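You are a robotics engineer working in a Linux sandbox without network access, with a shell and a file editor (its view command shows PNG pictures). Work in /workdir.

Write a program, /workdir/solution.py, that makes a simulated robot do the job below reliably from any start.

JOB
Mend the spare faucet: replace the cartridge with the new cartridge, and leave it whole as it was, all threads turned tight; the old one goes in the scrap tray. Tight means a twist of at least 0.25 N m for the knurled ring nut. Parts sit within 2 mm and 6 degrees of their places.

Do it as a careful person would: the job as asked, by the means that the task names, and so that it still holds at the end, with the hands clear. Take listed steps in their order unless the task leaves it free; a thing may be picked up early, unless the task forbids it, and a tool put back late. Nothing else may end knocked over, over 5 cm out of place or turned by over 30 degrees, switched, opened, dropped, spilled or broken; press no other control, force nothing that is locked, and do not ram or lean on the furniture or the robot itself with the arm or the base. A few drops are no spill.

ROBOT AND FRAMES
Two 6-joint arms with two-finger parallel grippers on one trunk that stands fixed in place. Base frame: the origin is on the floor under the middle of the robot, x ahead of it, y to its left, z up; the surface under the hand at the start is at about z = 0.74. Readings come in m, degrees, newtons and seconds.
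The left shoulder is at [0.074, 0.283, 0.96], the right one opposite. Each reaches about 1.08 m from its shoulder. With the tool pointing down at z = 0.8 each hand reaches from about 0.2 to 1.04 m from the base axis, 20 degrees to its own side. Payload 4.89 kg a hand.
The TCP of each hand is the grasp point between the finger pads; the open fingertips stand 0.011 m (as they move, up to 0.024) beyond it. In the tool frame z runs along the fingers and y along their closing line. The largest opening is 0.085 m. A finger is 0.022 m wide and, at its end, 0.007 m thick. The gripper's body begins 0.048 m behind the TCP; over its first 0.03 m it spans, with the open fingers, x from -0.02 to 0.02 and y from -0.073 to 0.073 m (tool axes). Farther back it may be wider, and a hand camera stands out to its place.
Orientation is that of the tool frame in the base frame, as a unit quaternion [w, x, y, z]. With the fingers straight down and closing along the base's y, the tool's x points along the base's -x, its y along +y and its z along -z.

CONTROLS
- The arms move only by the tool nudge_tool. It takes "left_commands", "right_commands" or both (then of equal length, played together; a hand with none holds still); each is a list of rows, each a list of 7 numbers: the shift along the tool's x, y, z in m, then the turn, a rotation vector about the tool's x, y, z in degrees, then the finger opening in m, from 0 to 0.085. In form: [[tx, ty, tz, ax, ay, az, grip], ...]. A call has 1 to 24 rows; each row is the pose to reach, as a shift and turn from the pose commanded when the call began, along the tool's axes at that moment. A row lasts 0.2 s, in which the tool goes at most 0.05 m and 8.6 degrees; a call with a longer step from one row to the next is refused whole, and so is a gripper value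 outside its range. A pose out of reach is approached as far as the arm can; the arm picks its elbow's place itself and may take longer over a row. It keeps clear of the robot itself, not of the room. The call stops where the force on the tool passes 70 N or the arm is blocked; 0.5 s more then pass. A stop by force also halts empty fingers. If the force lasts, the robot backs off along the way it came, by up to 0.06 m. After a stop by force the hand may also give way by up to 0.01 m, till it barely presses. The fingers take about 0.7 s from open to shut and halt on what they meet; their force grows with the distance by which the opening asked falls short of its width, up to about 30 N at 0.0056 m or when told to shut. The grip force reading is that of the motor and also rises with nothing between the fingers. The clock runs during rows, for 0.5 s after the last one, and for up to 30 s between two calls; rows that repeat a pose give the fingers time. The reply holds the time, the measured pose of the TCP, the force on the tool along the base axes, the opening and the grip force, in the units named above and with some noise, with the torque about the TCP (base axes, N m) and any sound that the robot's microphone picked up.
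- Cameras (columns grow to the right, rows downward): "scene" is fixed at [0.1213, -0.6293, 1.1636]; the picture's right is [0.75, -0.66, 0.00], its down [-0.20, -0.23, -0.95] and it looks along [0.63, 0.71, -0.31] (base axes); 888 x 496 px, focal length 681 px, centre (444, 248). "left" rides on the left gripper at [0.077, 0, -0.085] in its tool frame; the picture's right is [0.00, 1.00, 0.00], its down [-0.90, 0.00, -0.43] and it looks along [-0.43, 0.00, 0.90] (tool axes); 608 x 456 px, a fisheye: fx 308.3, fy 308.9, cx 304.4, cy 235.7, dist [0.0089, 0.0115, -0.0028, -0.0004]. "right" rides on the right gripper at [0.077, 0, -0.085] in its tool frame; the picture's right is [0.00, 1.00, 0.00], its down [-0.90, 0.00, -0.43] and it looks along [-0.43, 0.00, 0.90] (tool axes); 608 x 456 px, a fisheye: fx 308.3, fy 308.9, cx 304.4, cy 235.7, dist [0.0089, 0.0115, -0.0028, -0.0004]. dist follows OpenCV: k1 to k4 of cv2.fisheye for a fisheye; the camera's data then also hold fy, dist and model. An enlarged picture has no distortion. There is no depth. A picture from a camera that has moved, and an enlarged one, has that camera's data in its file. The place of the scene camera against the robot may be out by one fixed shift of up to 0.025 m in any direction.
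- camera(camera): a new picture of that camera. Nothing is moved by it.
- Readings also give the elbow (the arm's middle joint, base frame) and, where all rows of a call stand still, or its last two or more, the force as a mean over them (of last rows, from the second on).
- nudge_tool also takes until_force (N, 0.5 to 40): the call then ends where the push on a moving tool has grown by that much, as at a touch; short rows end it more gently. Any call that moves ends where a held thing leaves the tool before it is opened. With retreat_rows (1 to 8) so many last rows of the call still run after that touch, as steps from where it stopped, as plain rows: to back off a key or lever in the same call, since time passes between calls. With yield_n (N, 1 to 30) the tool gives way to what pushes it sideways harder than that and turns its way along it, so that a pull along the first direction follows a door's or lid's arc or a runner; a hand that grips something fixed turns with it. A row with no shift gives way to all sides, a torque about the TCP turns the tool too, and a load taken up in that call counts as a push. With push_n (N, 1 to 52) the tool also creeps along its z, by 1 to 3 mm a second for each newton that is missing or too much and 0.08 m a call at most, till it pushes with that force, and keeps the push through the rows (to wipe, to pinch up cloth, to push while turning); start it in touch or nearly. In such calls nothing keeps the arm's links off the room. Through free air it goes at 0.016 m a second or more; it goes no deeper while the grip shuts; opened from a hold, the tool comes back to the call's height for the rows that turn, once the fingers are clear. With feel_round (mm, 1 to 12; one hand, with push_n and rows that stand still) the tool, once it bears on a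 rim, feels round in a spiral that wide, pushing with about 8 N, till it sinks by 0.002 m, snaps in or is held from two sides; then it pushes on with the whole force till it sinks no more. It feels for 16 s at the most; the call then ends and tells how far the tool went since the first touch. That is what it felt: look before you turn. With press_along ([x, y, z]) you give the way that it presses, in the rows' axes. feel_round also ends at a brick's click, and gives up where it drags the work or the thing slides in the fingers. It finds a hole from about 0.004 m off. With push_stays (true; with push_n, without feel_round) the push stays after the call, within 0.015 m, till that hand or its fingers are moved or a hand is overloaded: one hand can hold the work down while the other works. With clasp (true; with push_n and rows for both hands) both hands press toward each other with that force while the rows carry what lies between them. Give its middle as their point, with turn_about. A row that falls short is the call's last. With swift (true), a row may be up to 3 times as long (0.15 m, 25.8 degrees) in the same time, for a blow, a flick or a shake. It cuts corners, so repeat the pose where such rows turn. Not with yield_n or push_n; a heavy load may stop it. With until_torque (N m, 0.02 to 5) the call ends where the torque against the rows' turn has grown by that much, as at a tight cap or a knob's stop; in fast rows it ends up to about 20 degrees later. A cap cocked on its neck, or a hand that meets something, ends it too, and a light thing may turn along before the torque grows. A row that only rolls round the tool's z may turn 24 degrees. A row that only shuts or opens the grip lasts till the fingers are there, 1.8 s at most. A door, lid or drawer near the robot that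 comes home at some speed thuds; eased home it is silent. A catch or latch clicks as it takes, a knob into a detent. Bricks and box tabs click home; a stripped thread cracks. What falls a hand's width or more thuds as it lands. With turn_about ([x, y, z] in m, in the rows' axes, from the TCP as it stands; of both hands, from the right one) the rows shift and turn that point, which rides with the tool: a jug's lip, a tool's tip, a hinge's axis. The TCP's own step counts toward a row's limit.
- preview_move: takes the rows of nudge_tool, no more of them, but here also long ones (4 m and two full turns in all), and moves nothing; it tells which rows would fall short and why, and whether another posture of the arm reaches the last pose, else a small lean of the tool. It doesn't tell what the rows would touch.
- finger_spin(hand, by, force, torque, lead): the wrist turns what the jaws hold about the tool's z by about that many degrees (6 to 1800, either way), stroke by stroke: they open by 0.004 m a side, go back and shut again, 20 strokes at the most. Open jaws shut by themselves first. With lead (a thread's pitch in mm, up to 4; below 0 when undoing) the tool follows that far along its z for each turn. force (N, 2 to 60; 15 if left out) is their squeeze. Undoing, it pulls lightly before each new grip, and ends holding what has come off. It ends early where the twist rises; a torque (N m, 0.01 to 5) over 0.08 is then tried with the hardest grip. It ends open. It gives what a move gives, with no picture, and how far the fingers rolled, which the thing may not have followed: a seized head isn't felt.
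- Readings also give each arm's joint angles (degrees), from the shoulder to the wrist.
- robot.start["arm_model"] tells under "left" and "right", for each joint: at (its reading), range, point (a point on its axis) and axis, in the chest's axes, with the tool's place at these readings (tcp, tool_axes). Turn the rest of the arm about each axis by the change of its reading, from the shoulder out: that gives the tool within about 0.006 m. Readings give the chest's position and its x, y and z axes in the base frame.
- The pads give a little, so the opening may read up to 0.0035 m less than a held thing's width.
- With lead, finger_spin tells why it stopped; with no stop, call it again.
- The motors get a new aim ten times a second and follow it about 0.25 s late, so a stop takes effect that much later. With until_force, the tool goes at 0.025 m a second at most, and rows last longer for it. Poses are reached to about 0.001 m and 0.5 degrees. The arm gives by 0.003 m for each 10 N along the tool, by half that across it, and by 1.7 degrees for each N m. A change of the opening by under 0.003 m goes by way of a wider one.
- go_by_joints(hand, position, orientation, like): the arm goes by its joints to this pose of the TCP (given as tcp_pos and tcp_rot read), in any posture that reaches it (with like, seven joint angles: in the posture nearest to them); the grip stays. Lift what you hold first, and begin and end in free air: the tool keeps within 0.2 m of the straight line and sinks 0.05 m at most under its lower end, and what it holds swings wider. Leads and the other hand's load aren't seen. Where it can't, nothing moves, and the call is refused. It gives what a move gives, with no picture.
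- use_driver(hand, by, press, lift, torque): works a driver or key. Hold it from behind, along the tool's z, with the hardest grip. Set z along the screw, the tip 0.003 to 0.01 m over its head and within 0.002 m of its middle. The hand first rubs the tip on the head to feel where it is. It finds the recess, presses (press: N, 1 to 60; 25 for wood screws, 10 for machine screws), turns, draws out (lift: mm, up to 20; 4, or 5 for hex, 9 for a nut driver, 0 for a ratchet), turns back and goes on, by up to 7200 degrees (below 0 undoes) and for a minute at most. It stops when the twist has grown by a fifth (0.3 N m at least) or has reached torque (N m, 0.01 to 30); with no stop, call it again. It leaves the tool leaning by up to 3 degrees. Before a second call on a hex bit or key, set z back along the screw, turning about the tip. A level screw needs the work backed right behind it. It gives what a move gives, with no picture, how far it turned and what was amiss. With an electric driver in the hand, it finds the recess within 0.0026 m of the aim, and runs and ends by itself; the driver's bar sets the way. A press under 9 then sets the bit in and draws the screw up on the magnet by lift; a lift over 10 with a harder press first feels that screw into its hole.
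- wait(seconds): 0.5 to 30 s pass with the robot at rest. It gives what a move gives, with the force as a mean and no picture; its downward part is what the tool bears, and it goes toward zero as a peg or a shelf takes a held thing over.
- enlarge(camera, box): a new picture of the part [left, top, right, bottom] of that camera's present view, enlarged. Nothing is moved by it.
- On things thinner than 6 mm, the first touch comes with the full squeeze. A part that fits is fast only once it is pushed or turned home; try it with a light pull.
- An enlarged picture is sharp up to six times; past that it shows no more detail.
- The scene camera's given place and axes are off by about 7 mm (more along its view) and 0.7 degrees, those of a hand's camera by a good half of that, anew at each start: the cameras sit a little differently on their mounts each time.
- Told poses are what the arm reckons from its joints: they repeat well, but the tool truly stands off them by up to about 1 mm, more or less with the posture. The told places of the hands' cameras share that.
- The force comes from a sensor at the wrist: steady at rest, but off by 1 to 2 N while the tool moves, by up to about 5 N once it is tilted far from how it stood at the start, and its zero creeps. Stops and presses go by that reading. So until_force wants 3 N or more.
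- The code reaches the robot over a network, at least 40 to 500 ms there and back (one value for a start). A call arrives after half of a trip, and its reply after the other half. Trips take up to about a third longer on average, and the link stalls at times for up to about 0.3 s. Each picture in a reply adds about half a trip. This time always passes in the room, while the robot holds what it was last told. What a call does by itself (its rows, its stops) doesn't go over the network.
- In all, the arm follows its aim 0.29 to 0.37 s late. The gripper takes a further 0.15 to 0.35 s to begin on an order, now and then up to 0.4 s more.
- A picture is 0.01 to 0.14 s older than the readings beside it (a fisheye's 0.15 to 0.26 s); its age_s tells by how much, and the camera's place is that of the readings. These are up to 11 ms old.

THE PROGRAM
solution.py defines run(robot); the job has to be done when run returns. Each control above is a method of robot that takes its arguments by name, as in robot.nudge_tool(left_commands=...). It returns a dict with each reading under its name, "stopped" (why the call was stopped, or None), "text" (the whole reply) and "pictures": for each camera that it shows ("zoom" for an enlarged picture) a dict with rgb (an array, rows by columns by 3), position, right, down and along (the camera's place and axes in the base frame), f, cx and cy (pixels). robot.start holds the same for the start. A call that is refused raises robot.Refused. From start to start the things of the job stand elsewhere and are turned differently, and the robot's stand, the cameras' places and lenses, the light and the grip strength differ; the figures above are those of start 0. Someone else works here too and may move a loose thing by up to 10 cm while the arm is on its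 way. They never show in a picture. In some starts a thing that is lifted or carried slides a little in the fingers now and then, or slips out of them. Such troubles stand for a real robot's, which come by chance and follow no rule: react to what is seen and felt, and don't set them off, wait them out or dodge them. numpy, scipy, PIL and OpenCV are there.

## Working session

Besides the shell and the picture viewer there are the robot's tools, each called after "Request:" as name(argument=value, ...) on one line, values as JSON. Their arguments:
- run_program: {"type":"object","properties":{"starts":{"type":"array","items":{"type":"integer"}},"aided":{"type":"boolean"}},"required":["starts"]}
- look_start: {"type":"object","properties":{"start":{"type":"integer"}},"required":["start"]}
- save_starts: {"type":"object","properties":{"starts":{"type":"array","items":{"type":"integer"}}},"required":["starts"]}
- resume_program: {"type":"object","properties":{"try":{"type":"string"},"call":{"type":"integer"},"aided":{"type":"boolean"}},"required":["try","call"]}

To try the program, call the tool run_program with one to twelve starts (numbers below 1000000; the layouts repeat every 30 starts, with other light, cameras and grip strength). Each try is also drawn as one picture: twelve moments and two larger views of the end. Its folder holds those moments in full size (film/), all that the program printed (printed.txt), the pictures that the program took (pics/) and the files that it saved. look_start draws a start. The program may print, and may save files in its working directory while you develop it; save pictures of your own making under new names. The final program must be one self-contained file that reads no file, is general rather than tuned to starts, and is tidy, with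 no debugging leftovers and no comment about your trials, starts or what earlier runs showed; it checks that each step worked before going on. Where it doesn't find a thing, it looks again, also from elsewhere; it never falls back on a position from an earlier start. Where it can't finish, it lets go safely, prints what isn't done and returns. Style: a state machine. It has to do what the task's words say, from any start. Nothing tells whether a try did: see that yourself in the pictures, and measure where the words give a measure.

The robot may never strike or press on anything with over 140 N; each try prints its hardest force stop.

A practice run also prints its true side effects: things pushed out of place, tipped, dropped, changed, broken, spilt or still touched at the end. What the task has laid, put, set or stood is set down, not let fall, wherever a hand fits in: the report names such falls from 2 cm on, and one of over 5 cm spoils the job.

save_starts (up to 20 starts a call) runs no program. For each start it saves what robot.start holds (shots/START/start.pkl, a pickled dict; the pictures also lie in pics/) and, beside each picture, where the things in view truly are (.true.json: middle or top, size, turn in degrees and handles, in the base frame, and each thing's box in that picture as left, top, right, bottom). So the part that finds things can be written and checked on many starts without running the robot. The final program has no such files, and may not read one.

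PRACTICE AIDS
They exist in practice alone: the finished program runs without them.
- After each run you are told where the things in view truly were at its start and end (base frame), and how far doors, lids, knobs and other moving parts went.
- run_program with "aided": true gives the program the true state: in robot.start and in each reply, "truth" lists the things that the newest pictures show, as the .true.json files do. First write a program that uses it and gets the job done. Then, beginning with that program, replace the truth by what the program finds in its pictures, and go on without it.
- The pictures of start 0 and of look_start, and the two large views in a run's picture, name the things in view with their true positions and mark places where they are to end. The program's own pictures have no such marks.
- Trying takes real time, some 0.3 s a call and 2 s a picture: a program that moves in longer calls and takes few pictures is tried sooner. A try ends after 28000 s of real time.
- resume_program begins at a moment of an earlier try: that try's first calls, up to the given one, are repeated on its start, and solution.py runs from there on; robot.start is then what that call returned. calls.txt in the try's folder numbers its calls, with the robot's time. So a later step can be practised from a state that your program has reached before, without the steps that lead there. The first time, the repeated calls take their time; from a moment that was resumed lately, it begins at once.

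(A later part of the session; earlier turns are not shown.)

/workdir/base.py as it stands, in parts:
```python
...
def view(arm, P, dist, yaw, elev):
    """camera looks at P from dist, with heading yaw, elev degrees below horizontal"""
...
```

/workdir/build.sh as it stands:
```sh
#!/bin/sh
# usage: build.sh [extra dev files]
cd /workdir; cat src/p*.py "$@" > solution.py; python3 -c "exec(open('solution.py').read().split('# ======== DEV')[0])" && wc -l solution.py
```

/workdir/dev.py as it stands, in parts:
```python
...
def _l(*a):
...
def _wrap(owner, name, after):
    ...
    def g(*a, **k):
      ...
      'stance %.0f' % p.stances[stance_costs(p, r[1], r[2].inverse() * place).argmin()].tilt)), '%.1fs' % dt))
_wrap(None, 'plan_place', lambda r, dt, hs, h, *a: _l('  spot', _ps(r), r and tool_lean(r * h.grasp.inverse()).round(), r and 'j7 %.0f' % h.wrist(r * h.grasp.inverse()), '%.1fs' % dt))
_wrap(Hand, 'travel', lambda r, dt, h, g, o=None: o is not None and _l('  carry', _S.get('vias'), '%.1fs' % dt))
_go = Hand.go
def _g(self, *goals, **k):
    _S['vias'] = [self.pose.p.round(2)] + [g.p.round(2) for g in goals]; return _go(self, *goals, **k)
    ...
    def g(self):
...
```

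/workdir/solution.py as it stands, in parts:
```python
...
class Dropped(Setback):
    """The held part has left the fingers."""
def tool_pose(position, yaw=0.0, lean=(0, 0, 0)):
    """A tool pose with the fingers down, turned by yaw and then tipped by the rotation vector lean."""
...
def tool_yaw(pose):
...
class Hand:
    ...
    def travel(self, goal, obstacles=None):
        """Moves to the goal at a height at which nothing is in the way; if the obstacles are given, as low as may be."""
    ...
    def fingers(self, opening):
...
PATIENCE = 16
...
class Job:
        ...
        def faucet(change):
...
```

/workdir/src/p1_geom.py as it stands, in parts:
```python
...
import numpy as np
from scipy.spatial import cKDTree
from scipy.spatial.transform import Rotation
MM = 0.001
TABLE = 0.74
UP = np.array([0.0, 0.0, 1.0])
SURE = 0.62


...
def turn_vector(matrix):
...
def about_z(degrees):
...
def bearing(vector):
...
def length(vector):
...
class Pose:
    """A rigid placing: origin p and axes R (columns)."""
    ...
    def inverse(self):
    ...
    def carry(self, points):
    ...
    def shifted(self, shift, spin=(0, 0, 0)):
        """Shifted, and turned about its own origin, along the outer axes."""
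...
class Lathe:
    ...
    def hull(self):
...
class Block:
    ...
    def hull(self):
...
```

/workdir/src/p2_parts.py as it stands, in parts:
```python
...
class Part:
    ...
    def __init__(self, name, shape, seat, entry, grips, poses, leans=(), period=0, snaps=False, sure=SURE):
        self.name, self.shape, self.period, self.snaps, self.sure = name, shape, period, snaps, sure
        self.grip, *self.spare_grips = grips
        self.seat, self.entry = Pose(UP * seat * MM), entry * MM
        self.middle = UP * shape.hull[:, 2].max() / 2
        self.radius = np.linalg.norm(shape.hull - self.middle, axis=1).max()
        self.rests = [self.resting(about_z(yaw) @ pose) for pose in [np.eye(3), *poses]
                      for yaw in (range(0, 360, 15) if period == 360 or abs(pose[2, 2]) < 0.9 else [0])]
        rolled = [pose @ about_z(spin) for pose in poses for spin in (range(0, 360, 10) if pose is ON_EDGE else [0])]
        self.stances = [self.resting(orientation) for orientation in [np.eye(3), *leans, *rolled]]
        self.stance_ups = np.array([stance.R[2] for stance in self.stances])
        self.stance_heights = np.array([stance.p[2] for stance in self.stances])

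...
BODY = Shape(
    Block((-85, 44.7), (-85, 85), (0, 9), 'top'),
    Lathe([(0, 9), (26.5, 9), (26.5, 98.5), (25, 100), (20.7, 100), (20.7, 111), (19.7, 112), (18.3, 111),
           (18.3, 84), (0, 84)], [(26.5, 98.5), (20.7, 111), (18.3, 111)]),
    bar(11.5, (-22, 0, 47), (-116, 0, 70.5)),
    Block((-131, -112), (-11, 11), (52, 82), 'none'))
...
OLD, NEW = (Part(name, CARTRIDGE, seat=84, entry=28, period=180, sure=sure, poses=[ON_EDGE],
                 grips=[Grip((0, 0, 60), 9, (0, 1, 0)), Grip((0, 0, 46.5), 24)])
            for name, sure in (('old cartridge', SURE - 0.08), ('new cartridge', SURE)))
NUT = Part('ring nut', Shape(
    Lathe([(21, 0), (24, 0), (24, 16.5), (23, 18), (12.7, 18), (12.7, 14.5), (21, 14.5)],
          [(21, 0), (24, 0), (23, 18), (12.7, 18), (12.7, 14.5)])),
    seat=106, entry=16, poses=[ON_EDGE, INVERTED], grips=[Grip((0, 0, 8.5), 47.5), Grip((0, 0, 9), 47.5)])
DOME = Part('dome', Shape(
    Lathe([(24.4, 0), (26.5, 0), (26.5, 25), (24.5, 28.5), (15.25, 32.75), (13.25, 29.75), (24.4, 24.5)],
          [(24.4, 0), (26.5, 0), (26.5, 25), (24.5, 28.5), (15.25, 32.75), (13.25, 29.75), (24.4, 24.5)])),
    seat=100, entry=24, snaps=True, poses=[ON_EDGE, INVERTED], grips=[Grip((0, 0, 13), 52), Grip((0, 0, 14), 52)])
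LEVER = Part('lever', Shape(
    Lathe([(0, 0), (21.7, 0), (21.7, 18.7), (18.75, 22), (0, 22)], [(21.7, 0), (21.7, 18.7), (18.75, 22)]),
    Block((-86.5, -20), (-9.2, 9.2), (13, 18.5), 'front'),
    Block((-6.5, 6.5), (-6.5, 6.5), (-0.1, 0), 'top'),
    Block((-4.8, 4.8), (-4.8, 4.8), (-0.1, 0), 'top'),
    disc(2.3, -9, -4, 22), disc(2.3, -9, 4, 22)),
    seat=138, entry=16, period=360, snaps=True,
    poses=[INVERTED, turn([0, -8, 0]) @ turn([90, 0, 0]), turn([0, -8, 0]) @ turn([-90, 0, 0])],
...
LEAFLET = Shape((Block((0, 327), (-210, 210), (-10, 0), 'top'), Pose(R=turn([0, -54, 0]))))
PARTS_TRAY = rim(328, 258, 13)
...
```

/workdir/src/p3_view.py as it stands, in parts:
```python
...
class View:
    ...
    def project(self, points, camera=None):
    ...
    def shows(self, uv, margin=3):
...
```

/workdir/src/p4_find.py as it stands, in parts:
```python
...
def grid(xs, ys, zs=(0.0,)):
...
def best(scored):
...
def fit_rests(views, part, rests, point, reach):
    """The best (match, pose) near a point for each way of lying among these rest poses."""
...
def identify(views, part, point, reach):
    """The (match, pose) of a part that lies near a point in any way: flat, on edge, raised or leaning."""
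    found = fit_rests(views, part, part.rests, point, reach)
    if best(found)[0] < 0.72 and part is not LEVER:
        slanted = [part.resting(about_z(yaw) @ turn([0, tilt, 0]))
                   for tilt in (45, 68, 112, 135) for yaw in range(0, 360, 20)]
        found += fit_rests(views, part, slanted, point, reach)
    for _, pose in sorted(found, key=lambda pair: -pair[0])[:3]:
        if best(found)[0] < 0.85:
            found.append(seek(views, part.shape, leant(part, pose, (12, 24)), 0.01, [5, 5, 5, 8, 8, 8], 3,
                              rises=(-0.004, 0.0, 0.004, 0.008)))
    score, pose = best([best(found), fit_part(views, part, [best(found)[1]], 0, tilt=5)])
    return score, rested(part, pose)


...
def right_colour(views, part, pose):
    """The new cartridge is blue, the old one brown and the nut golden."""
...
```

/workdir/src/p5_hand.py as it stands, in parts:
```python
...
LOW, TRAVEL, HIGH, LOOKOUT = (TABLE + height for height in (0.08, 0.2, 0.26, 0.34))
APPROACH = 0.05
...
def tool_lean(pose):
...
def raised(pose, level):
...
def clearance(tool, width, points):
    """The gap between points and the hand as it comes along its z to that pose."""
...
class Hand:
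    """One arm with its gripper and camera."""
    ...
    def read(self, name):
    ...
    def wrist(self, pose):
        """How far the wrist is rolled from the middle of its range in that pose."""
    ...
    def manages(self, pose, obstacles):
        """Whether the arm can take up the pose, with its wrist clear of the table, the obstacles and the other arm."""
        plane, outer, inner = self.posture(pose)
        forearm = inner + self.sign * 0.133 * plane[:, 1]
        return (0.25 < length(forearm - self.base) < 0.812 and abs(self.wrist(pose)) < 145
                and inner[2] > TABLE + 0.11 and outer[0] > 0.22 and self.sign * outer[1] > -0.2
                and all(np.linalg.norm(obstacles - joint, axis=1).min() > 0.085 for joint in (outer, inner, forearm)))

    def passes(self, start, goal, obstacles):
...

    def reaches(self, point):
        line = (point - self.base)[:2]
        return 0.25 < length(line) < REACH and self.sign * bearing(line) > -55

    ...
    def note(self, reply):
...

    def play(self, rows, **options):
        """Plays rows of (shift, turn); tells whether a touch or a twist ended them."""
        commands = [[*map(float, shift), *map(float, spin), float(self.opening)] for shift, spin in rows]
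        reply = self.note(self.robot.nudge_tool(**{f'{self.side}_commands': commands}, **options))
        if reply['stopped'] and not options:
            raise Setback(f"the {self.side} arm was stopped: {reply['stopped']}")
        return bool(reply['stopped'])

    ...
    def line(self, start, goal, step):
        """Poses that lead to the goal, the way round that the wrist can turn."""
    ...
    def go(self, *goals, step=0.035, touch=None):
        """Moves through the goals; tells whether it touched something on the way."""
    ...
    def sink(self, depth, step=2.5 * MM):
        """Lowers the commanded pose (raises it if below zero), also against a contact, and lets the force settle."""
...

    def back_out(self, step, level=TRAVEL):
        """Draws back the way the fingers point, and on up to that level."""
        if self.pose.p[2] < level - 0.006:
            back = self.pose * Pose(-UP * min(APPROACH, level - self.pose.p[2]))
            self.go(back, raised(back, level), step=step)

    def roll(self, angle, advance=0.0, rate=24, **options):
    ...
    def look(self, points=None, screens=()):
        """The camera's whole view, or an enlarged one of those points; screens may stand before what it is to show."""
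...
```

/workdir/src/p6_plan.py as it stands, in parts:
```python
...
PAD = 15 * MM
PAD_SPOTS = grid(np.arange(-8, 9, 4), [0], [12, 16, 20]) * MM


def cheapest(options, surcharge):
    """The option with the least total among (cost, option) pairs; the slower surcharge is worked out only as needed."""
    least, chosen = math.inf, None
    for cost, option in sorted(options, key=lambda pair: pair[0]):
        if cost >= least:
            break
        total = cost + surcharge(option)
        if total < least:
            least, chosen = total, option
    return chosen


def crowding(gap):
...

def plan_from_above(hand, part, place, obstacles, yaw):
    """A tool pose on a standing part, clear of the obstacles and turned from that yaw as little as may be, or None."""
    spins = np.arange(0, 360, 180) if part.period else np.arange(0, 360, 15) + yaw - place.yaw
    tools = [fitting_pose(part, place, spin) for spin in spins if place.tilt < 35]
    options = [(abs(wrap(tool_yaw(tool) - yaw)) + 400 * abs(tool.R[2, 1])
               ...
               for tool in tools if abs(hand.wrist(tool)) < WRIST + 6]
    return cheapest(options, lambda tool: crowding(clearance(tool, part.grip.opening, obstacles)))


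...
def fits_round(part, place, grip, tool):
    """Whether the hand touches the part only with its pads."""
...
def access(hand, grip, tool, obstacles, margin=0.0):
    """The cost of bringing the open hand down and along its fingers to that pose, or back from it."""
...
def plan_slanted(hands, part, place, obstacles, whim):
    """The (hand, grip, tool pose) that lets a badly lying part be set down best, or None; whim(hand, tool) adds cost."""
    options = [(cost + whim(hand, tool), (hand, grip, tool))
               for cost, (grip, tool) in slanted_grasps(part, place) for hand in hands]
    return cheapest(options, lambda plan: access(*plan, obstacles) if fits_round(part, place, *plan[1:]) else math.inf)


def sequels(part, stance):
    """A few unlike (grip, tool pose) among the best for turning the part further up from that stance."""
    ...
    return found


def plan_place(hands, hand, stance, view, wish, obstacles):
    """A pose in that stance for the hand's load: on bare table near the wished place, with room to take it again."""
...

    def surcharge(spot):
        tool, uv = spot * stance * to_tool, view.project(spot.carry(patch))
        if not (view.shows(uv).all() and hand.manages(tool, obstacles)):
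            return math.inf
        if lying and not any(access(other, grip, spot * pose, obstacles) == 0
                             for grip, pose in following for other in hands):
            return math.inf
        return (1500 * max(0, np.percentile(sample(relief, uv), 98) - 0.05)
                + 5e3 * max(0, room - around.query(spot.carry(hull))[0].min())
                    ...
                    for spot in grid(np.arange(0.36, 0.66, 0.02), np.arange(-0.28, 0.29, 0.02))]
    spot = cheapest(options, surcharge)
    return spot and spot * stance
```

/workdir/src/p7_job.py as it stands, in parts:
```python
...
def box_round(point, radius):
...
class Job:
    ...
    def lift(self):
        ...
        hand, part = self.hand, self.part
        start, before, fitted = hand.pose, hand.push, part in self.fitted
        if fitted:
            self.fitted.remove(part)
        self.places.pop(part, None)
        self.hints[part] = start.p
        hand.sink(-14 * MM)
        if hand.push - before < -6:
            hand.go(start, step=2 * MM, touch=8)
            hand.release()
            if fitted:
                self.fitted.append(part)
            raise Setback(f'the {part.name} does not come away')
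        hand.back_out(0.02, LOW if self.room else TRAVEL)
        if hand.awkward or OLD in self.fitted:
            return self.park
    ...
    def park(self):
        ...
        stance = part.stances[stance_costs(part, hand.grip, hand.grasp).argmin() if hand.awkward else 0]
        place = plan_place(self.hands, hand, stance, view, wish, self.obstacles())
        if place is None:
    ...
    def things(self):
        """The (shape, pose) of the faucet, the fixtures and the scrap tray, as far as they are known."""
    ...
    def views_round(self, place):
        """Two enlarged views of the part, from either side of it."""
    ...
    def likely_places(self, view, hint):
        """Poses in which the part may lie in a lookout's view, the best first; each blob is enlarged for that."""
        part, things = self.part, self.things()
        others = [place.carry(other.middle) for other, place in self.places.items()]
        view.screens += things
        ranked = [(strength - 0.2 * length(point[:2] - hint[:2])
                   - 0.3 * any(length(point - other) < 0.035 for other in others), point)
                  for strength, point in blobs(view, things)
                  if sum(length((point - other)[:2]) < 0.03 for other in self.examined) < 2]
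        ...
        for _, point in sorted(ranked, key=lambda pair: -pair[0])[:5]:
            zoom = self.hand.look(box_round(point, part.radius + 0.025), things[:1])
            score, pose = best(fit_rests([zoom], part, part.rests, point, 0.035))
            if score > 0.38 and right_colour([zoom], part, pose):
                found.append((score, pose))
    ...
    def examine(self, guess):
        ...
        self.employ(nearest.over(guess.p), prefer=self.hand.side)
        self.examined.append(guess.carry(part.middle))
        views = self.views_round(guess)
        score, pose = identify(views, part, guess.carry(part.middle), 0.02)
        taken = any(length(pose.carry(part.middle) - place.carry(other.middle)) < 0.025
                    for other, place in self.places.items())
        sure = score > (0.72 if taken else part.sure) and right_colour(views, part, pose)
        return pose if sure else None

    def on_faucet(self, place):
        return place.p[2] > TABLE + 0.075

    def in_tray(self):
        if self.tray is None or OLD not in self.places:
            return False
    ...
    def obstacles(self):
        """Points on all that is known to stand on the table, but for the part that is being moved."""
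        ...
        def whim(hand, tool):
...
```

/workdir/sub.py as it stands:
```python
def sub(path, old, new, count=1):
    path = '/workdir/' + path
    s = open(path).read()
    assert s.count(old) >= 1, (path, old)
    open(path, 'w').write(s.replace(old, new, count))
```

```bash
cd /workdir && cat > e1.py <<'EOF'
from sub import sub
P2,P5,P6,P7='src/p2_parts.py','src/p5_hand.py','src/p6_plan.py','src/p7_job.py'
sub(P2,"self.middle = UP * shape.hull[:, 2].max() / 2","self.middle = (shape.hull.min(0) + shape.hull.max(0)) / 2")
sub(P2,"seat=138, entry=16, period=360, snaps=True,","seat=138, entry=16, period=360, snaps=True, sure=SURE + 0.07,")
sub(P7,"""        part, things = self.part, self.things()
        others = [place.carry(other.middle) for other, place in self.places.items()]
        view.screens += things
        ranked = [(strength - 0.2 * length(point[:2] - hint[:2])
                   - 0.3 * any(length(point - other) < 0.035 for other in others), point)
""","""        part, things = self.part, self.things()
        view.screens += things
        ranked = [(strength - 0.2 * length(point[:2] - hint[:2]) - 0.3 * self.occupied(point), point)
""")
sub(P7,"""            zoom = self.hand.look(box_round(point, part.radius + 0.025), things[:1])
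            score, pose = best(fit_rests([zoom], part, part.rests, point, 0.035))
""","""            zoom = self.hand.look(box_round(point, max(0.055, 2 * part.radius)), things[:1])
            score, pose = best(fit_rests([zoom], part, part.rests, point, max(0.035, part.radius)))
""")
sub(P7,"""        self.examined.append(guess.carry(part.middle))
        views = self.views_round(guess)
        score, pose = identify(views, part, guess.carry(part.middle), 0.02)
        taken = any(length(pose.carry(part.middle) - place.carry(other.middle)) < 0.025
                    for other, place in self.places.items())
        sure = score > (0.72 if taken else part.sure) and right_colour(views, part, pose)
        return pose if sure else None
""","""        views = self.views_round(guess)
        score, pose = identify(views, part, guess.carry(part.middle), 0.02)
        score *= right_colour(views, part, pose)
        if score < CERTAIN:
            self.examined.append(guess.carry(part.middle))
        return pose if score > (CERTAIN if self.occupied(pose.carry(part.middle)) else part.sure) else None

    def occupied(self, point):
        \"\"\"Whether another part is known to lie there.\"\"\"
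        return any(np.hypot(*(place.carry(part.shape.hull) - point).T[:2]).min() < 0.015
                   for part, place in self.places.items())
""")
sub('src/p1_geom.py',"SURE = 0.62\n","SURE, CERTAIN = 0.62, 0.72\n")
sub('src/p4_find.py',"if best(found)[0] < 0.72 and part is not LEVER","if best(found)[0] < CERTAIN and part is not LEVER")

# rehearsal
sub(P5,"""        return (0.25 < length(forearm - self.base) < 0.812 and abs(self.wrist(pose)) < 145
                and inner[2] > TABLE + 0.11 and outer[0] > 0.22 and self.sign * outer[1] > -0.2
""","""        return (0.25 < length(forearm - self.base) < 0.812 and abs(self.wrist(pose)) < 145
                and inner[2] > TABLE + 0.11 and outer[0] > 0.22 and self.sign * outer[1] > -0.2
                and self.sign * bearing(outer - self.base) > length(tool_lean(pose)) - 112
""")
sub(P5,"""    def reaches(self, point):
""","""    def rehearse(self, *goals):
        \"\"\"Whether the robot's own preview finds the way through these goals within the arm's reach.\"\"\"
        start = self.pose
        lines = [self.line(*ends, 0.05) for ends in zip((start, *goals), goals)]
        stride = math.ceil(sum(map(len, lines)) / (24 - len(lines)))
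        steps = [start.inverse() * pose for line in lines for pose in line[::-stride][::-1]]
        reply = self.robot.preview_move(**self.commands((step.p, turn_vector(step.R)) for step in steps))
        return 'fall short' not in reply['text']

    def attains(self, tool):
        \"\"\"Whether the arm gets down to that pose along its fingers, and straight up from it.\"\"\"
        near = tool * Pose(-UP * APPROACH)
        return self.rehearse(raised(self.pose, HIGH), raised(near, HIGH), near, tool, raised(tool, HIGH))

    def reaches(self, point):
""")
sub(P5,"""    def play(self, rows, **options):
        \"\"\"Plays rows of (shift, turn); tells whether a touch or a twist ended them.\"\"\"
        commands = [[*map(float, shift), *map(float, spin), float(self.opening)] for shift, spin in rows]
        reply = self.note(self.robot.nudge_tool(**{f'{self.side}_commands': commands}, **options))
""","""    def commands(self, rows):
        return {f'{self.side}_commands': [[*map(float, (*shift, *spin, self.opening))] for shift, spin in rows]}

    def play(self, rows, **options):
        \"\"\"Plays rows of (shift, turn); tells whether a touch or a twist ended them.\"\"\"
        reply = self.note(self.robot.nudge_tool(**self.commands(rows), **options))
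""")
sub(P5,"""    def back_out(self, step, level=TRAVEL):
        \"\"\"Draws back the way the fingers point, and on up to that level.\"\"\"
        if self.pose.p[2] < level - 0.006:
            back = self.pose * Pose(-UP * min(APPROACH, level - self.pose.p[2]))
            self.go(back, raised(back, level), step=step)
""","""    def back_out(self, step):
        \"\"\"Draws back along the fingers, as far as the arm can go on upward from there.\"\"\"
        if self.pose.p[2] < TRAVEL - 0.006:
            backs = [self.pose * Pose(-UP * min(way, TRAVEL - self.pose.p[2])) for way in (APPROACH, APPROACH / 2, 0)]
            back = next((back for back in backs[:-1] if self.rehearse(back, raised(back, TRAVEL))), backs[-1])
            self.go(back, raised(back, TRAVEL), step=step)
""")
sub(P6,"""def cheapest(options, surcharge):
    \"\"\"The option with the least total among (cost, option) pairs; the slower surcharge is worked out only as needed.\"\"\"
""","""def cheapest(options, surcharge, works=lambda option: True):
    \"\"\"The option that works at the least total among (cost, option) pairs; the surcharge is worked out as needed.\"\"\"
""")
sub(P6,"        if total < least:\n","        if total < least and works(option):\n")
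sub(P6,"""    return cheapest(options, lambda plan: access(*plan, obstacles) if fits_round(part, place, *plan[1:]) else math.inf)
""","""    return cheapest(options, lambda plan: access(*plan, obstacles) if fits_round(part, place, *plan[1:]) else math.inf,
                    lambda plan: len(hands) > 1 or plan[0].attains(plan[2]))


def plan_way_out(hand, obstacles):
    \"\"\"The least shift that takes the hand and its load from under the obstacles, so that they can rise.\"\"\"
    start, around = hand.pose, cKDTree(obstacles)
    load = (start * hand.grasp).carry(hand.load.shape.hull)

    def surcharge(shift):
        way = [*np.linspace(0, shift, 5)[1:], *(shift + UP * rise for rise in np.arange(0.01, 0.12, 0.01))]
        gaps = [min(around.query(load + step)[0].min(), clearance(start.shifted(step), hand.grip.width, obstacles))
                for step in way]
        return 1e4 * np.maximum(0, 0.011 - np.array(gaps)).sum()

    shifts = [about_z(side) @ [way * MM, 0, 4 * MM] for way in range(10, 71, 10) for side in range(0, 360, 20)]
    return cheapest([(1000 * length(shift), shift) for shift in [UP * 4 * MM, *shifts]], surcharge)
""")
sub(P6,"def plan_place(hands, hand, stance, view, wish, obstacles):","def plan_place(hand, stance, view, wish, obstacles):")
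sub(P6,"""    def surcharge(spot):
        tool, uv = spot * stance * to_tool, view.project(spot.carry(patch))
        if not (view.shows(uv).all() and hand.manages(tool, obstacles)):
            return math.inf
        if lying and not any(access(other, grip, spot * pose, obstacles) == 0
                             for grip, pose in following for other in hands):
            return math.inf
""","""    def retakes(spot):
        return (spot * pose for grip, pose in following if access(hand, grip, spot * pose, obstacles) == 0)

    def works(spot):
        return hand.attains(spot * stance * to_tool) and (not lying or any(map(hand.attains, retakes(spot))))

    def surcharge(spot):
        tool, uv = spot * stance * to_tool, view.project(spot.carry(patch))
        if not (view.shows(uv).all() and hand.manages(tool, obstacles) and (not lying or any(retakes(spot)))):
            return math.inf
""")
sub(P6,"    spot = cheapest(options, surcharge)\n","    spot = cheapest(options, surcharge, works)\n")
sub(P7,"plan_place(self.hands, hand, stance,","plan_place(hand, stance,")
sub(P7,"""        start, before, fitted = hand.pose, hand.push, part in self.fitted
        if fitted:
            self.fitted.remove(part)
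        self.places.pop(part, None)
        self.hints[part] = start.p
        hand.sink(-14 * MM)
        if hand.push - before < -6:
            hand.go(start, step=2 * MM, touch=8)
""","""        start, before, fitted = hand.pose, hand.push, part in self.fitted
        if fitted:
            self.fitted.remove(part)
        self.places.pop(part, None)
        self.hints[part] = start.p
        if not self.on_faucet(start * hand.grasp):
            shift = plan_way_out(hand, self.obstacles())
            if shift[:2].any():
                hand.go(start.shifted(shift * UP), start.shifted(shift), step=4 * MM, touch=5)
                start = hand.pose
        hand.sink(-14 * MM)
        if hand.push - before < -6:
            hand.go(start, step=2 * MM, touch=8)
""")
sub(P7,"        hand.back_out(0.02, LOW if self.room else TRAVEL)\n","        hand.go(raised(hand.pose, LOW if self.room else TRAVEL), step=0.02)\n")
sub('dev.py',"lambda r, dt, hs, h, *a: _l('  spot'","lambda r, dt, h, *a: _l('  spot'")
sub('dev.py',"_go = Hand.go\n","""_wrap(None, 'plan_way_out', lambda r, dt, h, o: _l('  WAY', (r * 1000).round(), '%.1fs' % dt))
_wrap(Hand, 'rehearse', lambda r, dt, h, *g: _l('  rehearse', r, h.side, g[-2].p.round(2), tool_lean(g[-2]).round()))
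_go = Hand.go
""")
EOF
python3 e1.py; cat v3.py; grep -n "on_faucet(" src/p7_job.py
```

```text
exec(open('/workdir/dv.py').read())
class R: pass
R.start=pickle.load(open('shots/2/start.pkl','rb')); H=[Hand(R,s,dict(R.start)) for s in('left','right')]
print([ (round(h.wrist(h.pose),1), R.start[h.side+'_joint angles']) for h in H])
F=Pose([.68,.03,TABLE],about_z(10)); ob=np.vstack([F.carry(BODY.hull),Pose([.82,0,TABLE]).carry(LEAFLET.hull),Pose([.7,.38,TABLE],about_z(90)).carry(PARTS_TRAY.hull)])
print(len(ob))
rng=np.random.default_rng(1)
for part in (NEW,NUT,DOME,LEVER):
    kinds={tuple(np.round(r.R[2],1)):r for r in part.rests}
    for k,r in list(kinds.items())[1:]:
        for xy in ((.45,.05),(.6,-.14),(.78,.12),(.7,.36)):
            place=Pose([*xy,0],about_z(rng.uniform(0,360)))*r
            t=time.time(); pl=plan_slanted(H,part,place,ob,lambda h,t:0); dt=time.time()-t
            if not pl: print(part.name,k,xy,None); continue
            h,g,tool=pl; gr=tool.inverse()*place; c=stance_costs(part,g,gr); st=part.stances[c.argmin()]
            print(part.name[:5],'t%d'%place.tilt,xy,h.side[0],g.point*1000,'lean',tool_lean(tool).round()[:2],'j7 %.0f'%h.wrist(tool),'camup %.2f'%tool.R[2,0],'pad',(tool.local(place.carry(g.point))*1000).round(),'-> stance %.0f cost %.0f tool tilt %.0f'%(st.tilt,c.min(),length(tool_lean(st*gr.inverse()))),'%.1fs'%dt)
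79:                      if part not in self.places or self.on_faucet(self.places[part])]
103:        place = self.seen_on_faucet(part) if length(hint[:2] - self.faucet.p[:2]) < 0.05 else None
139:        return self.unscrew if part is NUT and self.on_faucet(place) else self.lift
196:        if not self.on_faucet(start * hand.grasp):
293:        place = self.seen_on_faucet(part)
464:    def seen_on_faucet(self, part):
573:    def on_faucet(self, place):
592:        if self.on_faucet(place):
```

```bash
cd /workdir && cat > e2.py <<'EOF'
from sub import sub
P7='src/p7_job.py'
sub(P7,"""        if not self.on_faucet(start * hand.grasp):
            shift = plan_way_out(hand, self.obstacles())
            if shift[:2].any():
                hand.go(start.shifted(shift * UP), start.shifted(shift), step=4 * MM, touch=5)
                start = hand.pose
        hand.sink(-14 * MM)
        if hand.push - before < -6:
            hand.go(start, step=2 * MM, touch=8)
""","""        if self.on_faucet(start * hand.grasp):
            hand.sink(-14 * MM)
            caught = hand.push - before < -6
        else:
            aside = start.shifted(plan_way_out(hand, self.obstacles()))
            caught = hand.go(raised(start, aside.p[2]), aside, aside.shifted(UP * 0.04), step=4 * MM, touch=5)
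        if caught:
            hand.go(Pose([*hand.pose.p[:2], start.p[2]], start.R), step=2 * MM, touch=8)
""")
EOF
python3 e2.py
cat > w8.py <<'EOF'
exec(open('/workdir/dv.py').read())
class R: pass
R.start=pickle.load(open('shots/2/start.pkl','rb')); H=[Hand(R,s,dict(R.start)) for s in('left','right')]
Hand.attains=lambda s,t:True
F=Pose([.68,.03,TABLE],about_z(10)); ob=np.vstack([F.carry(BODY.hull),Pose([.82,0,TABLE]).carry(LEAFLET.hull),Pose([.7,.38,TABLE],about_z(90)).carry(PARTS_TRAY.hull)])
rng=np.random.default_rng(1)
class HH(Hand):
    pose=None
for part in (NEW,NUT,DOME,LEVER):
    kinds={tuple(np.round(r.R[2],1)):r for r in part.rests}
    for k,r in list(kinds.items()):
        for xy,z in (((-.118,0.0),0),((-.125,.025),0),((-.06,.045),.012),((-.07,0.0),.012),((-.2,0),0)):
            place=Pose(F.carry([*xy,0])*[1,1,0]+UP*z,about_z(rng.uniform(0,360)))*r
            if cKDTree(ob[ob[:,2]>.76]).query(place.carry(part.shape.hull))[0].min()<.005: print(part.name[:5],'t%d'%place.tilt,xy,'impossible'); continue
            tool=plan_from_above(H[0],part,place,ob,0); pl=(H[0],part.grip,tool) if tool else plan_slanted(H,part,place,ob,lambda h,t:0)
            if not pl: print(part.name[:5],'t%d'%place.tilt,xy,'NO PLAN'); continue
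            h,g,tool=pl; hh=HH.__new__(HH); hh.pose=tool; hh.load=part; hh.grip=g; hh.grasp=tool.inverse()*place
            t=time.time(); w=plan_way_out(hh,ob)
            print(part.name[:5],'t%d'%place.tilt,xy,h.side[0],g.point*1000,'lean',tool_lean(tool).round()[:2],'way',(w*1000).round(),'%.1fs'%(time.time()-t))
EOF
python3 w8.py
```

```text
new c t0 (-0.118, 0.0) impossible
new c t0 (-0.125, 0.025) impossible
new c t0 (-0.06, 0.045) l [ 0.   0.  46.5] lean [-4. -2.] way [-70.   0.   4.] 6.0s
new c t0 (-0.07, 0.0) impossible
new c t0 (-0.2, 0) l [ 0.  0. 60.] lean [0. 0.] way [0. 0. 4.] 0.0s
new c t90 (-0.118, 0.0) r [ 0.   0.  46.5] lean [-30. -33.] way [-60.   0.   4.] 5.2s
new c t90 (-0.125, 0.025) r [ 0.   0.  46.5] lean [63. 15.] way [-30. -52.   4.] 5.3s
new c t90 (-0.06, 0.045) impossible
new c t90 (-0.07, 0.0) impossible
new c t90 (-0.2, 0) l [ 0.   0.  46.5] lean [0. 0.] way [0. 0. 4.] 0.0s
ring  t0 (-0.118, 0.0) l [0. 0. 9.] lean [  0. -40.] way [-50.   0.   4.] 4.4s
ring  t0 (-0.125, 0.025) r [0. 0. 9.] lean [-14. -14.] way [-5. 30.  4.] 1.7s
ring  t0 (-0.06, 0.045) l [0. 0. 9.] lean [-10.  -3.] way [-2. 10.  4.] 5.9s
ring  t0 (-0.07, 0.0) l [0.  0.  8.5] lean [0. 0.] way [12. 69.  4.] 5.9s
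ring  t0 (-0.2, 0) l [0.  0.  8.5] lean [0. 0.] way [0. 0. 4.] 0.0s
ring  t90 (-0.118, 0.0) impossible
ring  t90 (-0.125, 0.025) l [0. 0. 9.] lean [ 42. -16.] way [-56. -21.   4.] 6.2s
ring  t90 (-0.06, 0.045) l [0. 0. 9.] lean [-34. -29.] way [-60.   0.   4.] 6.4s
ring  t90 (-0.07, 0.0) impossible
ring  t90 (-0.2, 0) l [0. 0. 9.] lean [ -3. -15.] way [0. 0. 4.] 0.1s
ring  t180 (-0.118, 0.0) r [0. 0. 9.] lean [-22. -39.] way [-25.  43.   4.] 3.8s
ring  t180 (-0.125, 0.025) r [0. 0. 9.] lean [-15. -43.] way [-5. 30.  4.] 2.0s
ring  t180 (-0.06, 0.045) l [0. 0. 9.] lean [-41. -19.] way [-2. 10.  4.] 6.4s
ring  t180 (-0.07, 0.0) l [0. 0. 9.] lean [0. 0.] way [ 35. -61.   4.] 6.0s
ring  t180 (-0.2, 0) r [0. 0. 9.] lean [ 44. -11.] way [0. 0. 4.] 0.0s
dome t0 (-0.118, 0.0) l [ 0.  0. 14.] lean [  8. -29.] way [-60.   0.   4.] 4.7s
dome t0 (-0.125, 0.025) r [ 0.  0. 14.] lean [-14. -14.] way [-5. 30.  4.] 1.8s
dome t0 (-0.06, 0.045) l [ 0.  0. 13.] lean [0. 0.] way [-2. 10.  4.] 6.0s
dome t0 (-0.07, 0.0) impossible
dome t0 (-0.2, 0) l [ 0.  0. 13.] lean [0. 0.] way [0. 0. 4.] 0.0s
dome t90 (-0.118, 0.0) impossible
dome t90 (-0.125, 0.025) impossible
dome t90 (-0.06, 0.045) l [ 0.  0. 14.] lean [-23. -19.] way [-70.   0.   4.] 6.2s
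dome t90 (-0.07, 0.0) impossible
dome t90 (-0.2, 0) l [ 0.  0. 14.] lean [ 20. -41.] way [0. 0. 4.] 0.0s
dome t180 (-0.118, 0.0) l [ 0.  0. 14.] lean [ 39. -22.] way [ -9. -49.   4.] 4.0s
dome t180 (-0.125, 0.025) r [ 0.  0. 14.] lean [-32. -31.] way [-5. 30.  4.] 1.9s
dome t180 (-0.06, 0.045) l [ 0.  0. 14.] lean [-44.  -8.] way [-70.   0.   4.] 6.4s
dome t180 (-0.07, 0.0) impossible
dome t180 (-0.2, 0) r [ 0.  0. 14.] lean [45. -6.] way [0. 0. 4.] 0.0s
lever t0 (-0.118, 0.0) l [ 0.  0. 10.] lean [  9. -12.] way [-66.  24.   4.] 6.4s
lever t0 (-0.125, 0.025) l [-72.    0.   15.5] lean [0. 0.] way [-9. 49.  4.] 3.6s
lever t0 (-0.06, 0.045) NO PLAN
lever t0 (-0.07, 0.0) l [-72.    0.   15.5] lean [25. -5.] way [ 12. -69.   4.] 5.9s
lever t0 (-0.2, 0) l [-72.    0.   15.5] lean [0. 0.] way [0. 0. 4.] 0.1s
lever t180 (-0.118, 0.0) r [ 0.  0. 10.] lean [ -3. -15.] way [-66. -24.   4.] 6.0s
lever t180 (-0.125, 0.025) r [ 0.  0. 10.] lean [-1. -5.] way [-66.  24.   4.] 5.7s
lever t180 (-0.06, 0.045) l [-72.    0.   15.5] lean [-58.  14.] way [-56.  21.   4.] 5.8s
lever t180 (-0.07, 0.0) impossible
lever t179 (-0.2, 0) l [ 0.  0. 10.] lean [15.  3.] way [0. 0. 4.] 0.1s
lever t90 (-0.118, 0.0) l [ 0.  0. 11.] lean [-4.  3.] way [-66. -24.   4.] 5.7s
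lever t90 (-0.125, 0.025) l [-66.    0.   15.5] lean [-5.  0.] way [-38. -14.   4.] 4.1s
lever t90 (-0.06, 0.045) l [ 0.  0. 11.] lean [-28.  21.] way [-35.  61.   4.] 5.4s
lever t90 (-0.07, 0.0) l [-66.    0.   15.5] lean [-35.  -2.] way [-12.  69.   4.] 5.2s
lever t90 (-0.2, 0) l [-66.    0.   15.5] lean [ 8. -6.] way [0. 0. 4.] 0.0s
lever t90 (-0.118, 0.0) l [-66.    0.   15.5] lean [  4. -15.] way [-35. -61.   4.] 4.7s
lever t90 (-0.125, 0.025) l [-66.    0.   15.5] lean [-14.  -6.] way [-56. -21.   4.] 4.7s
lever t90 (-0.06, 0.045) impossible
lever t90 (-0.07, 0.0) impossible
lever t90 (-0.2, 0) l [ 0.  0. 11.] lean [2. 5.] way [0. 0. 4.] 0.0s
```

```bash
cd /workdir && cat > e3.py <<'EOF'
from sub import sub
import re
P6,P7='src/p6_plan.py','src/p7_job.py'
s=open(P6).read()
a=s.index('def plan_way_out'); b=s.index('def sequels')
s=s[:a]+s[b:]
s=s.replace('''def plan_from_above(''','''def way_out(part, place, grip, tool, obstacles):
    """The least shift that takes a held part and the hand from under the obstacles so that they can rise, or None."""
    load = place.carry(part.shape.hull)
    close = obstacles[(obstacles[:, 2] > load[:, 2].min() + 2 * MM) & (np.linalg.norm(obstacles - tool.p, axis=1) < 0.2)]
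    around = cKDTree(close)

    def gap(step):
        return min(around.query(load + step, distance_upper_bound=0.02)[0].min(),
                   clearance(tool.shifted(step), grip.width, close))

    def surcharge(shift):
        way = [*np.linspace(0, shift, 2 + int(length(shift) / 0.008))[1:], *(shift + rise for rise in RISES)]
        gaps = np.array(list(itertools.takewhile(lambda width: width >= least, map(gap, way))))
        return 1e4 * np.maximum(0, 0.011 - gaps).sum() if len(gaps) == len(way) else math.inf

    least = min(3.5 * MM, gap(0) - 0.5 * MM)
    shifts = [about_z(side) @ [way * MM, 0, 4 * MM] for way in range(10, 71, 15) for side in range(0, 360, 20)]
    return cheapest([(1000 * length(shift), shift) for shift in [UP * 4 * MM, *shifts]], surcharge)


def plan_from_above(''')
s=s.replace("PAD_SPOTS = grid(np.arange(-8, 9, 4), [0], [12, 16, 20]) * MM\n","PAD_SPOTS = grid(np.arange(-8, 9, 4), [0], [12, 16, 20]) * MM\nRISES = grid([0], [0], np.arange(0.01, 0.12, 0.01))\n")
open(P6,'w').write(s)
sub(P6,"""    return cheapest(options, lambda tool: crowding(clearance(tool, part.grip.opening, obstacles)))
""","""    return cheapest(options, lambda tool: crowding(clearance(tool, part.grip.opening, obstacles)),
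                    lambda tool: way_out(part, place, part.grip, tool, obstacles) is not None)
""")
sub(P6,"""    options = [(cost + whim(hand, tool), (hand, grip, tool))
""","""    def works(plan):
        return way_out(part, place, *plan[1:], obstacles) is not None and (len(hands) > 1 or plan[0].attains(plan[2]))

    options = [(cost + whim(hand, tool), (hand, grip, tool))
""")
sub(P6,"""else math.inf,
                    lambda plan: len(hands) > 1 or plan[0].attains(plan[2]))
""","""else math.inf,
                    works)
""")
sub(P7,"""            aside = start.shifted(plan_way_out(hand, self.obstacles()))
""","""            shift = way_out(part, start * hand.grasp, hand.grip, start, self.obstacles())
            aside = start if shift is None else start.shifted(shift)
""")
sub('dev.py',"_wrap(None, 'plan_way_out', lambda r, dt, h, o: _l('  WAY', (r * 1000).round(), '%.1fs' % dt))","_wrap(None, 'way_out', lambda r, dt, *a: _S.get('state') == 'lift' and _l('  WAY', r is not None and (r * 1000).round(), '%.1fs' % dt))")
sub('w8.py',"w=plan_way_out(hh,ob)","w=way_out(part,place,g,tool,ob)")
sub('w8.py',"            tool=plan_from_above","            t0=time.time(); tool=plan_from_above")
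sub('w8.py',"'%.1fs'%(time.time()-t))","'%.1fs'%(time.time()-t0))")
EOF
python3 e3.py; python3 w8.py | grep -v "impossible\|(-0.2, 0)"
```

```text
new c t0 (-0.06, 0.045) l [ 0.   0.  46.5] lean [-4. -2.] way [0. 0. 4.] 1.1s
new c t90 (-0.118, 0.0) r [ 0.   0.  46.5] lean [-30. -33.] way [-52. -19.   4.] 0.5s
new c t90 (-0.125, 0.025) r [ 0.   0.  46.5] lean [63. 15.] way [-35. -61.   4.] 3.6s
ring  t0 (-0.118, 0.0) l [0. 0. 9.] lean [  0. -40.] way [-55.   0.   4.] 17.8s
ring  t0 (-0.125, 0.025) r [0. 0. 9.] lean [-14. -14.] way [-4. 25.  4.] 6.0s
ring  t0 (-0.06, 0.045) l [0. 0. 9.] lean [-10.  -3.] way [9. 3. 4.] 3.8s
ring  t0 (-0.07, 0.0) l [0. 0. 9.] lean [0. 0.] way [0. 0. 4.] 34.0s
ring  t90 (-0.125, 0.025) l [0. 0. 9.] lean [ 42. -16.] way [-52. -19.   4.] 14.3s
ring  t90 (-0.06, 0.045) l [0. 0. 9.] lean [-34. -29.] way [0. 0. 4.] 0.1s
ring  t180 (-0.118, 0.0) r [0. 0. 9.] lean [-22. -39.] way [-27.  48.   4.] 0.4s
ring  t180 (-0.125, 0.025) r [0. 0. 9.] lean [-15. -43.] way [-12.  22.   4.] 0.5s
ring  t180 (-0.06, 0.045) l [0. 0. 9.] lean [-41. -19.] way [9. 3. 4.] 0.3s
ring  t180 (-0.07, 0.0) l [0. 0. 9.] lean [0. 0.] way [8. 6. 4.] 43.3s
dome t0 (-0.118, 0.0) l [ 0.  0. 14.] lean [  8. -29.] way [-55.   0.   4.] 30.0s
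dome t0 (-0.125, 0.025) r [ 0.  0. 14.] lean [-14. -14.] way [-4. 25.  4.] 3.4s
dome t0 (-0.06, 0.045) l [ 0.  0. 13.] lean [0. 0.] way [-2. 10.  4.] 0.3s
dome t90 (-0.06, 0.045) l [ 0.  0. 14.] lean [-23. -19.] way [ 2. 10.  4.] 18.9s
dome t180 (-0.118, 0.0) l [ 0.  0. 14.] lean [ 39. -22.] way [-52. -19.   4.] 0.7s
dome t180 (-0.125, 0.025) r [ 0.  0. 14.] lean [-32. -31.] way [-4. 25.  4.] 1.4s
dome t180 (-0.06, 0.045) l [ 0.  0. 14.] lean [-44.  -8.] way [8. 6. 4.] 0.5s
lever t0 (-0.118, 0.0) l [ 0.  0. 10.] lean [  9. -12.] way [-52.  19.   4.] 2.7s
lever t0 (-0.125, 0.025) l [-72.    0.   15.5] lean [0. 0.] way [-27.  48.   4.] 0.4s
lever t0 (-0.06, 0.045) NO PLAN
lever t0 (-0.07, 0.0) l [-72.    0.   15.5] lean [25. -5.] way [-12. -69.   4.] 6.9s
lever t180 (-0.118, 0.0) r [ 0.  0. 10.] lean [ -3. -15.] way [-42. -35.   4.] 0.6s
lever t180 (-0.125, 0.025) r [ 0.  0. 10.] lean [-1. -5.] way [-70.   0.   4.] 1.0s
lever t180 (-0.06, 0.045) l [-72.    0.   15.5] lean [-58.  14.] way [-20.  35.   4.] 0.3s
lever t90 (-0.118, 0.0) l [ 0.  0. 11.] lean [-4.  3.] way [-52. -19.   4.] 1.2s
lever t90 (-0.125, 0.025) l [-66.    0.   15.5] lean [-5.  0.] way [-38. -14.   4.] 2.1s
lever t90 (-0.06, 0.045) l [ 0.  0. 11.] lean [-28.  21.] way [ 4. 25.  4.] 6.6s
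lever t90 (-0.07, 0.0) l [ 0.  0. 11.] lean [30.  2.] way [-66. -24.   4.] 8.2s
lever t90 (-0.118, 0.0) l [-66.    0.   15.5] lean [  4. -15.] way [-28. -48.   4.] 0.4s
lever t90 (-0.125, 0.025) l [-66.    0.   15.5] lean [-14.  -6.] way [-52. -19.   4.] 1.1s
```

```bash
cd /workdir && cat > e4.py <<'EOF'
from sub import sub
P6='src/p6_plan.py'
sub(P6,"""    load = place.carry(part.shape.hull)
    close = obstacles[(obstacles[:, 2] > load[:, 2].min() + 2 * MM) & (np.linalg.norm(obstacles - tool.p, axis=1) < 0.2)]
    around = cKDTree(close)

    def gap(step):
        return min(around.query(load + step, distance_upper_bound=0.02)[0].min(),
                   clearance(tool.shifted(step), grip.width, close))
""","""    load = ConvexHull(place.carry(part.shape.hull))
    faces = np.unique(load.equations.round(4), axis=0)
    close = obstacles[(obstacles[:, 2] > load.min_bound[2] + MM) & (np.linalg.norm(obstacles - tool.p, axis=1) < 0.2)]

    def gap(step):
        outside = ((close - step) @ faces[:, :3].T + faces[:, 3]).max(1).min(initial=1.0)
        return min(outside, clearance(tool.shifted(step), grip.width, close))
""")
sub(P6,"np.maximum(0, 0.011 - gaps)","np.maximum(0, 0.008 - gaps)")
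sub(P6,"least = min(3.5 * MM, gap(0) - 0.5 * MM)","least = min(MM, gap(0) - MM)")
sub('src/p1_geom.py',"from scipy.spatial import cKDTree","from scipy.spatial import ConvexHull, cKDTree")
EOF
python3 e4.py; time python3 w8.py | grep -v "impossible\|(-0.2, 0)"
```

```text
new c t0 (-0.06, 0.045) l [ 0.   0.  46.5] lean [-4. -2.] way [0. 0. 4.] 0.9s
new c t90 (-0.118, 0.0) r [ 0.   0.  46.5] lean [-30. -33.] way [-52. -19.   4.] 0.4s
new c t90 (-0.125, 0.025) r [ 0.   0.  46.5] lean [63. 15.] way [-28. -48.   4.] 4.1s
ring  t0 (-0.118, 0.0) l [0. 0. 9.] lean [  0. -40.] way [-42.  35.   4.] 22.5s
ring  t0 (-0.125, 0.025) r [0. 0. 9.] lean [-14. -14.] way [-4. 25.  4.] 8.8s
ring  t0 (-0.06, 0.045) l [0. 0. 9.] lean [-10.  -3.] way [0. 0. 4.] 4.7s
ring  t0 (-0.07, 0.0) l [0. 0. 9.] lean [-1. -5.] way [-10.  54.   4.] 56.8s
ring  t90 (-0.125, 0.025) l [0. 0. 9.] lean [ 42. -16.] way [-52. -19.   4.] 22.0s
ring  t90 (-0.06, 0.045) l [0. 0. 9.] lean [-34. -29.] way [0. 0. 4.] 0.2s
ring  t180 (-0.118, 0.0) r [0. 0. 9.] lean [-22. -39.] way [-27.  48.   4.] 0.5s
ring  t180 (-0.125, 0.025) r [0. 0. 9.] lean [-15. -43.] way [-12.  22.   4.] 0.6s
ring  t180 (-0.06, 0.045) l [0. 0. 9.] lean [-41. -19.] way [0. 0. 4.] 0.4s
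ring  t180 (-0.07, 0.0) l [0. 0. 9.] lean [0. 0.] way [ 28. -48.   4.] 52.6s
dome t0 (-0.118, 0.0) l [ 0.  0. 14.] lean [  8. -29.] way [-55.   0.   4.] 36.2s
dome t0 (-0.125, 0.025) r [ 0.  0. 14.] lean [-14. -14.] way [-4. 25.  4.] 4.3s
dome t0 (-0.06, 0.045) l [ 0.  0. 13.] lean [0. 0.] way [-2. 10.  4.] 0.1s
dome t90 (-0.06, 0.045) l [ 0.  0. 14.] lean [-23. -19.] way [8. 6. 4.] 22.7s
dome t180 (-0.118, 0.0) l [ 0.  0. 14.] lean [ 39. -22.] way [-10. -54.   4.] 0.8s
dome t180 (-0.125, 0.025) r [ 0.  0. 14.] lean [-32. -31.] way [-4. 25.  4.] 1.1s
dome t180 (-0.06, 0.045) l [ 0.  0. 14.] lean [-44.  -8.] way [9. 3. 4.] 0.6s
lever t0 (-0.118, 0.0) l [ 0.  0. 10.] lean [  9. -12.] way [-52.  19.   4.] 4.2s
lever t0 (-0.125, 0.025) l [-72.    0.   15.5] lean [0. 0.] way [-27.  48.   4.] 0.5s
lever t0 (-0.06, 0.045) NO PLAN
lever t0 (-0.07, 0.0) l [-72.    0.   15.5] lean [25. -5.] way [ 12. -69.   4.] 8.3s
lever t180 (-0.118, 0.0) r [ 0.  0. 10.] lean [ -3. -15.] way [-66. -24.   4.] 1.2s
lever t180 (-0.125, 0.025) r [ 0.  0. 10.] lean [-1. -5.] way [-70.   0.   4.] 0.9s
lever t180 (-0.06, 0.045) l [-72.    0.   15.5] lean [-58.  14.] way [-4. 25.  4.] 0.2s
lever t90 (-0.118, 0.0) l [ 0.  0. 11.] lean [-4.  3.] way [-52. -19.   4.] 1.6s
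lever t90 (-0.125, 0.025) l [-66.    0.   15.5] lean [-5.  0.] way [-23.  -9.   4.] 0.9s
lever t90 (-0.06, 0.045) l [ 0.  0. 11.] lean [-28.  21.] way [ 4. 25.  4.] 9.3s
lever t90 (-0.07, 0.0) l [-66.    0.   15.5] lean [-35.  -2.] way [-66. -24.   4.] 3.1s
lever t90 (-0.118, 0.0) l [-66.    0.   15.5] lean [  4. -15.] way [-52.  19.   4.] 2.0s
lever t90 (-0.125, 0.025) l [-66.    0.   15.5] lean [-14.  -6.] way [-40.   0.   4.] 0.8s
real	4m45.465s
user	4m42.748s
sys	0m0.215s
```

```bash
cd /workdir && cat > e5.py <<'EOF'
from sub import sub
P6='src/p6_plan.py'
sub(P6,"""    def gap(step):
        outside = ((close - step) @ faces[:, :3].T + faces[:, 3]).max(1).min(initial=1.0)
        return min(outside, clearance(tool.shifted(step), grip.width, close))
""","""    def outside(step):
        return ((close - step) @ faces[:, :3].T + faces[:, 3]).max(1).min(initial=1.0)

    def gap(step):
        return min(outside(step) + slack, clearance(tool.shifted(step), grip.width, close))
""")
sub(P6,"lambda width: width >= least","lambda width: width > 0.5 * MM")
sub(P6,"least = min(MM, gap(0) - MM)","slack = max(0, 1.5 * MM - outside(0))")
EOF
python3 e5.py; sed -i 's/for part in (NEW,NUT,DOME,LEVER):/for part in (NUT,):/' w8.py; time python3 w8.py | grep -v "impossible\|(-0.2, 0)"
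cat > x_turn.py <<'EOF'


def prepare(job, robot):
    seed = int(abs(robot.start['left_tcp_pos'][0] * 1e4 + robot.start['pictures']['scene']['rgb'][::50, ::50].sum())) + SALT
    rng = np.random.default_rng(seed)
    todo = {p: DROPS.get(p.name, 0) for p in (LEVER, DOME, NUT)}
    plain_choose, plain_park = job.choose, job.park

    def choose():
        job.room = None
        if job.faucet is None:
            return job.look_round
        for part in todo:
            if part not in job.fitted and job.setbacks[part] < PATIENCE:
                job.part = part
                if part not in job.places:
                    return job.search
                if job.places[part].tilt > 35 or todo[part] or length(job.places[part].p[:2] - job.faucet.p[:2]) < 0.16:
                    return job.grasp
        if not any(n and job.setbacks[p] < PATIENCE for p, n in todo.items()):
            print({p.name: (round(q.tilt), job.setbacks[p]) for p, q in job.places.items()})
            return job.finish
        return plain_choose()

    def park():
        hand, part = job.hand, job.part
        if not todo.get(part) or hand.awkward:
            return plain_park()
        todo[part] -= 1
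        job.setbacks[part] = 0
        y, mode = rng.uniform(-0.05, 0.2) * hand.sign, rng.random()
        if part is LEVER and mode < FLIP:
            hand.travel(tool_pose([0.46, y, 0.92], rng.uniform(-25, 25), [-75 * hand.sign, 0, 0]))
            hand.go(hand.pose.shifted(-UP * 0.095), touch=6, step=0.005)
        else:
            goal = job.faucet.carry([rng.uniform(-0.15, -0.04), rng.uniform(-0.035, 0.035), TRAVEL - TABLE])
            hand.travel(tool_pose(goal, tool_yaw(hand.pose), [*rng.uniform(-6, 6, 2), 0]))
        hand.load = None
        hand.fingers(0.085)
        if length(tool_lean(hand.pose)) > 20:
            hand.go(hand.pose.shifted(UP * max(0, 1.02 - hand.pose.p[2])))
            hand.go(tool_pose(hand.pose.p, tool_yaw(hand.pose)))
        raise Dropped('injected drop of the ' + part.name)
    job.choose, job.park = choose, park
EOF
cat > cfg.py <<'EOF'
SALT = 3; FORCED = 0.6; FLIP = 0.45
CHANCE = {'lever': .7, 'dome': .6, 'ring nut': .6, 'old cartridge': .5, 'new cartridge': .5}
DROPS = {'lever': 2, 'dome': 2}
EOF
./build.sh; cp solution.py clean_v2.py
```

```text
ring  t0 (-0.118, 0.0) l [0. 0. 9.] lean [  0. -40.] way [-42.  35.   4.] 22.5s
ring  t0 (-0.125, 0.025) r [0. 0. 9.] lean [-14. -14.] way [-4. 25.  4.] 8.9s
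ring  t0 (-0.06, 0.045) l [0. 0. 9.] lean [-10.  -3.] way [0. 0. 4.] 5.0s
ring  t0 (-0.07, 0.0) NO PLAN
ring  t90 (-0.125, 0.025) l [0. 0. 9.] lean [-19.  -4.] way [ 2. 10.  4.] 1.4s
ring  t90 (-0.06, 0.045) l [0. 0. 9.] lean [-33. -30.] way [0. 0. 4.] 0.2s
ring  t180 (-0.118, 0.0) r [0. 0. 9.] lean [-22. -39.] way [-27.  48.   4.] 0.6s
ring  t179 (-0.125, 0.025) l [0. 0. 9.] lean [-13. -43.] way [-12.  22.   4.] 0.8s
ring  t180 (-0.06, 0.045) l [0. 0. 9.] lean [-39. -22.] way [0. 0. 4.] 0.3s
ring  t180 (-0.07, 0.0) NO PLAN
1813 solution.py
real	2m42.153s
user	2m40.916s
sys	0m0.219s
```

```bash
cd /workdir && ./build.sh dev.py
```

```text
1893 solution.py
```

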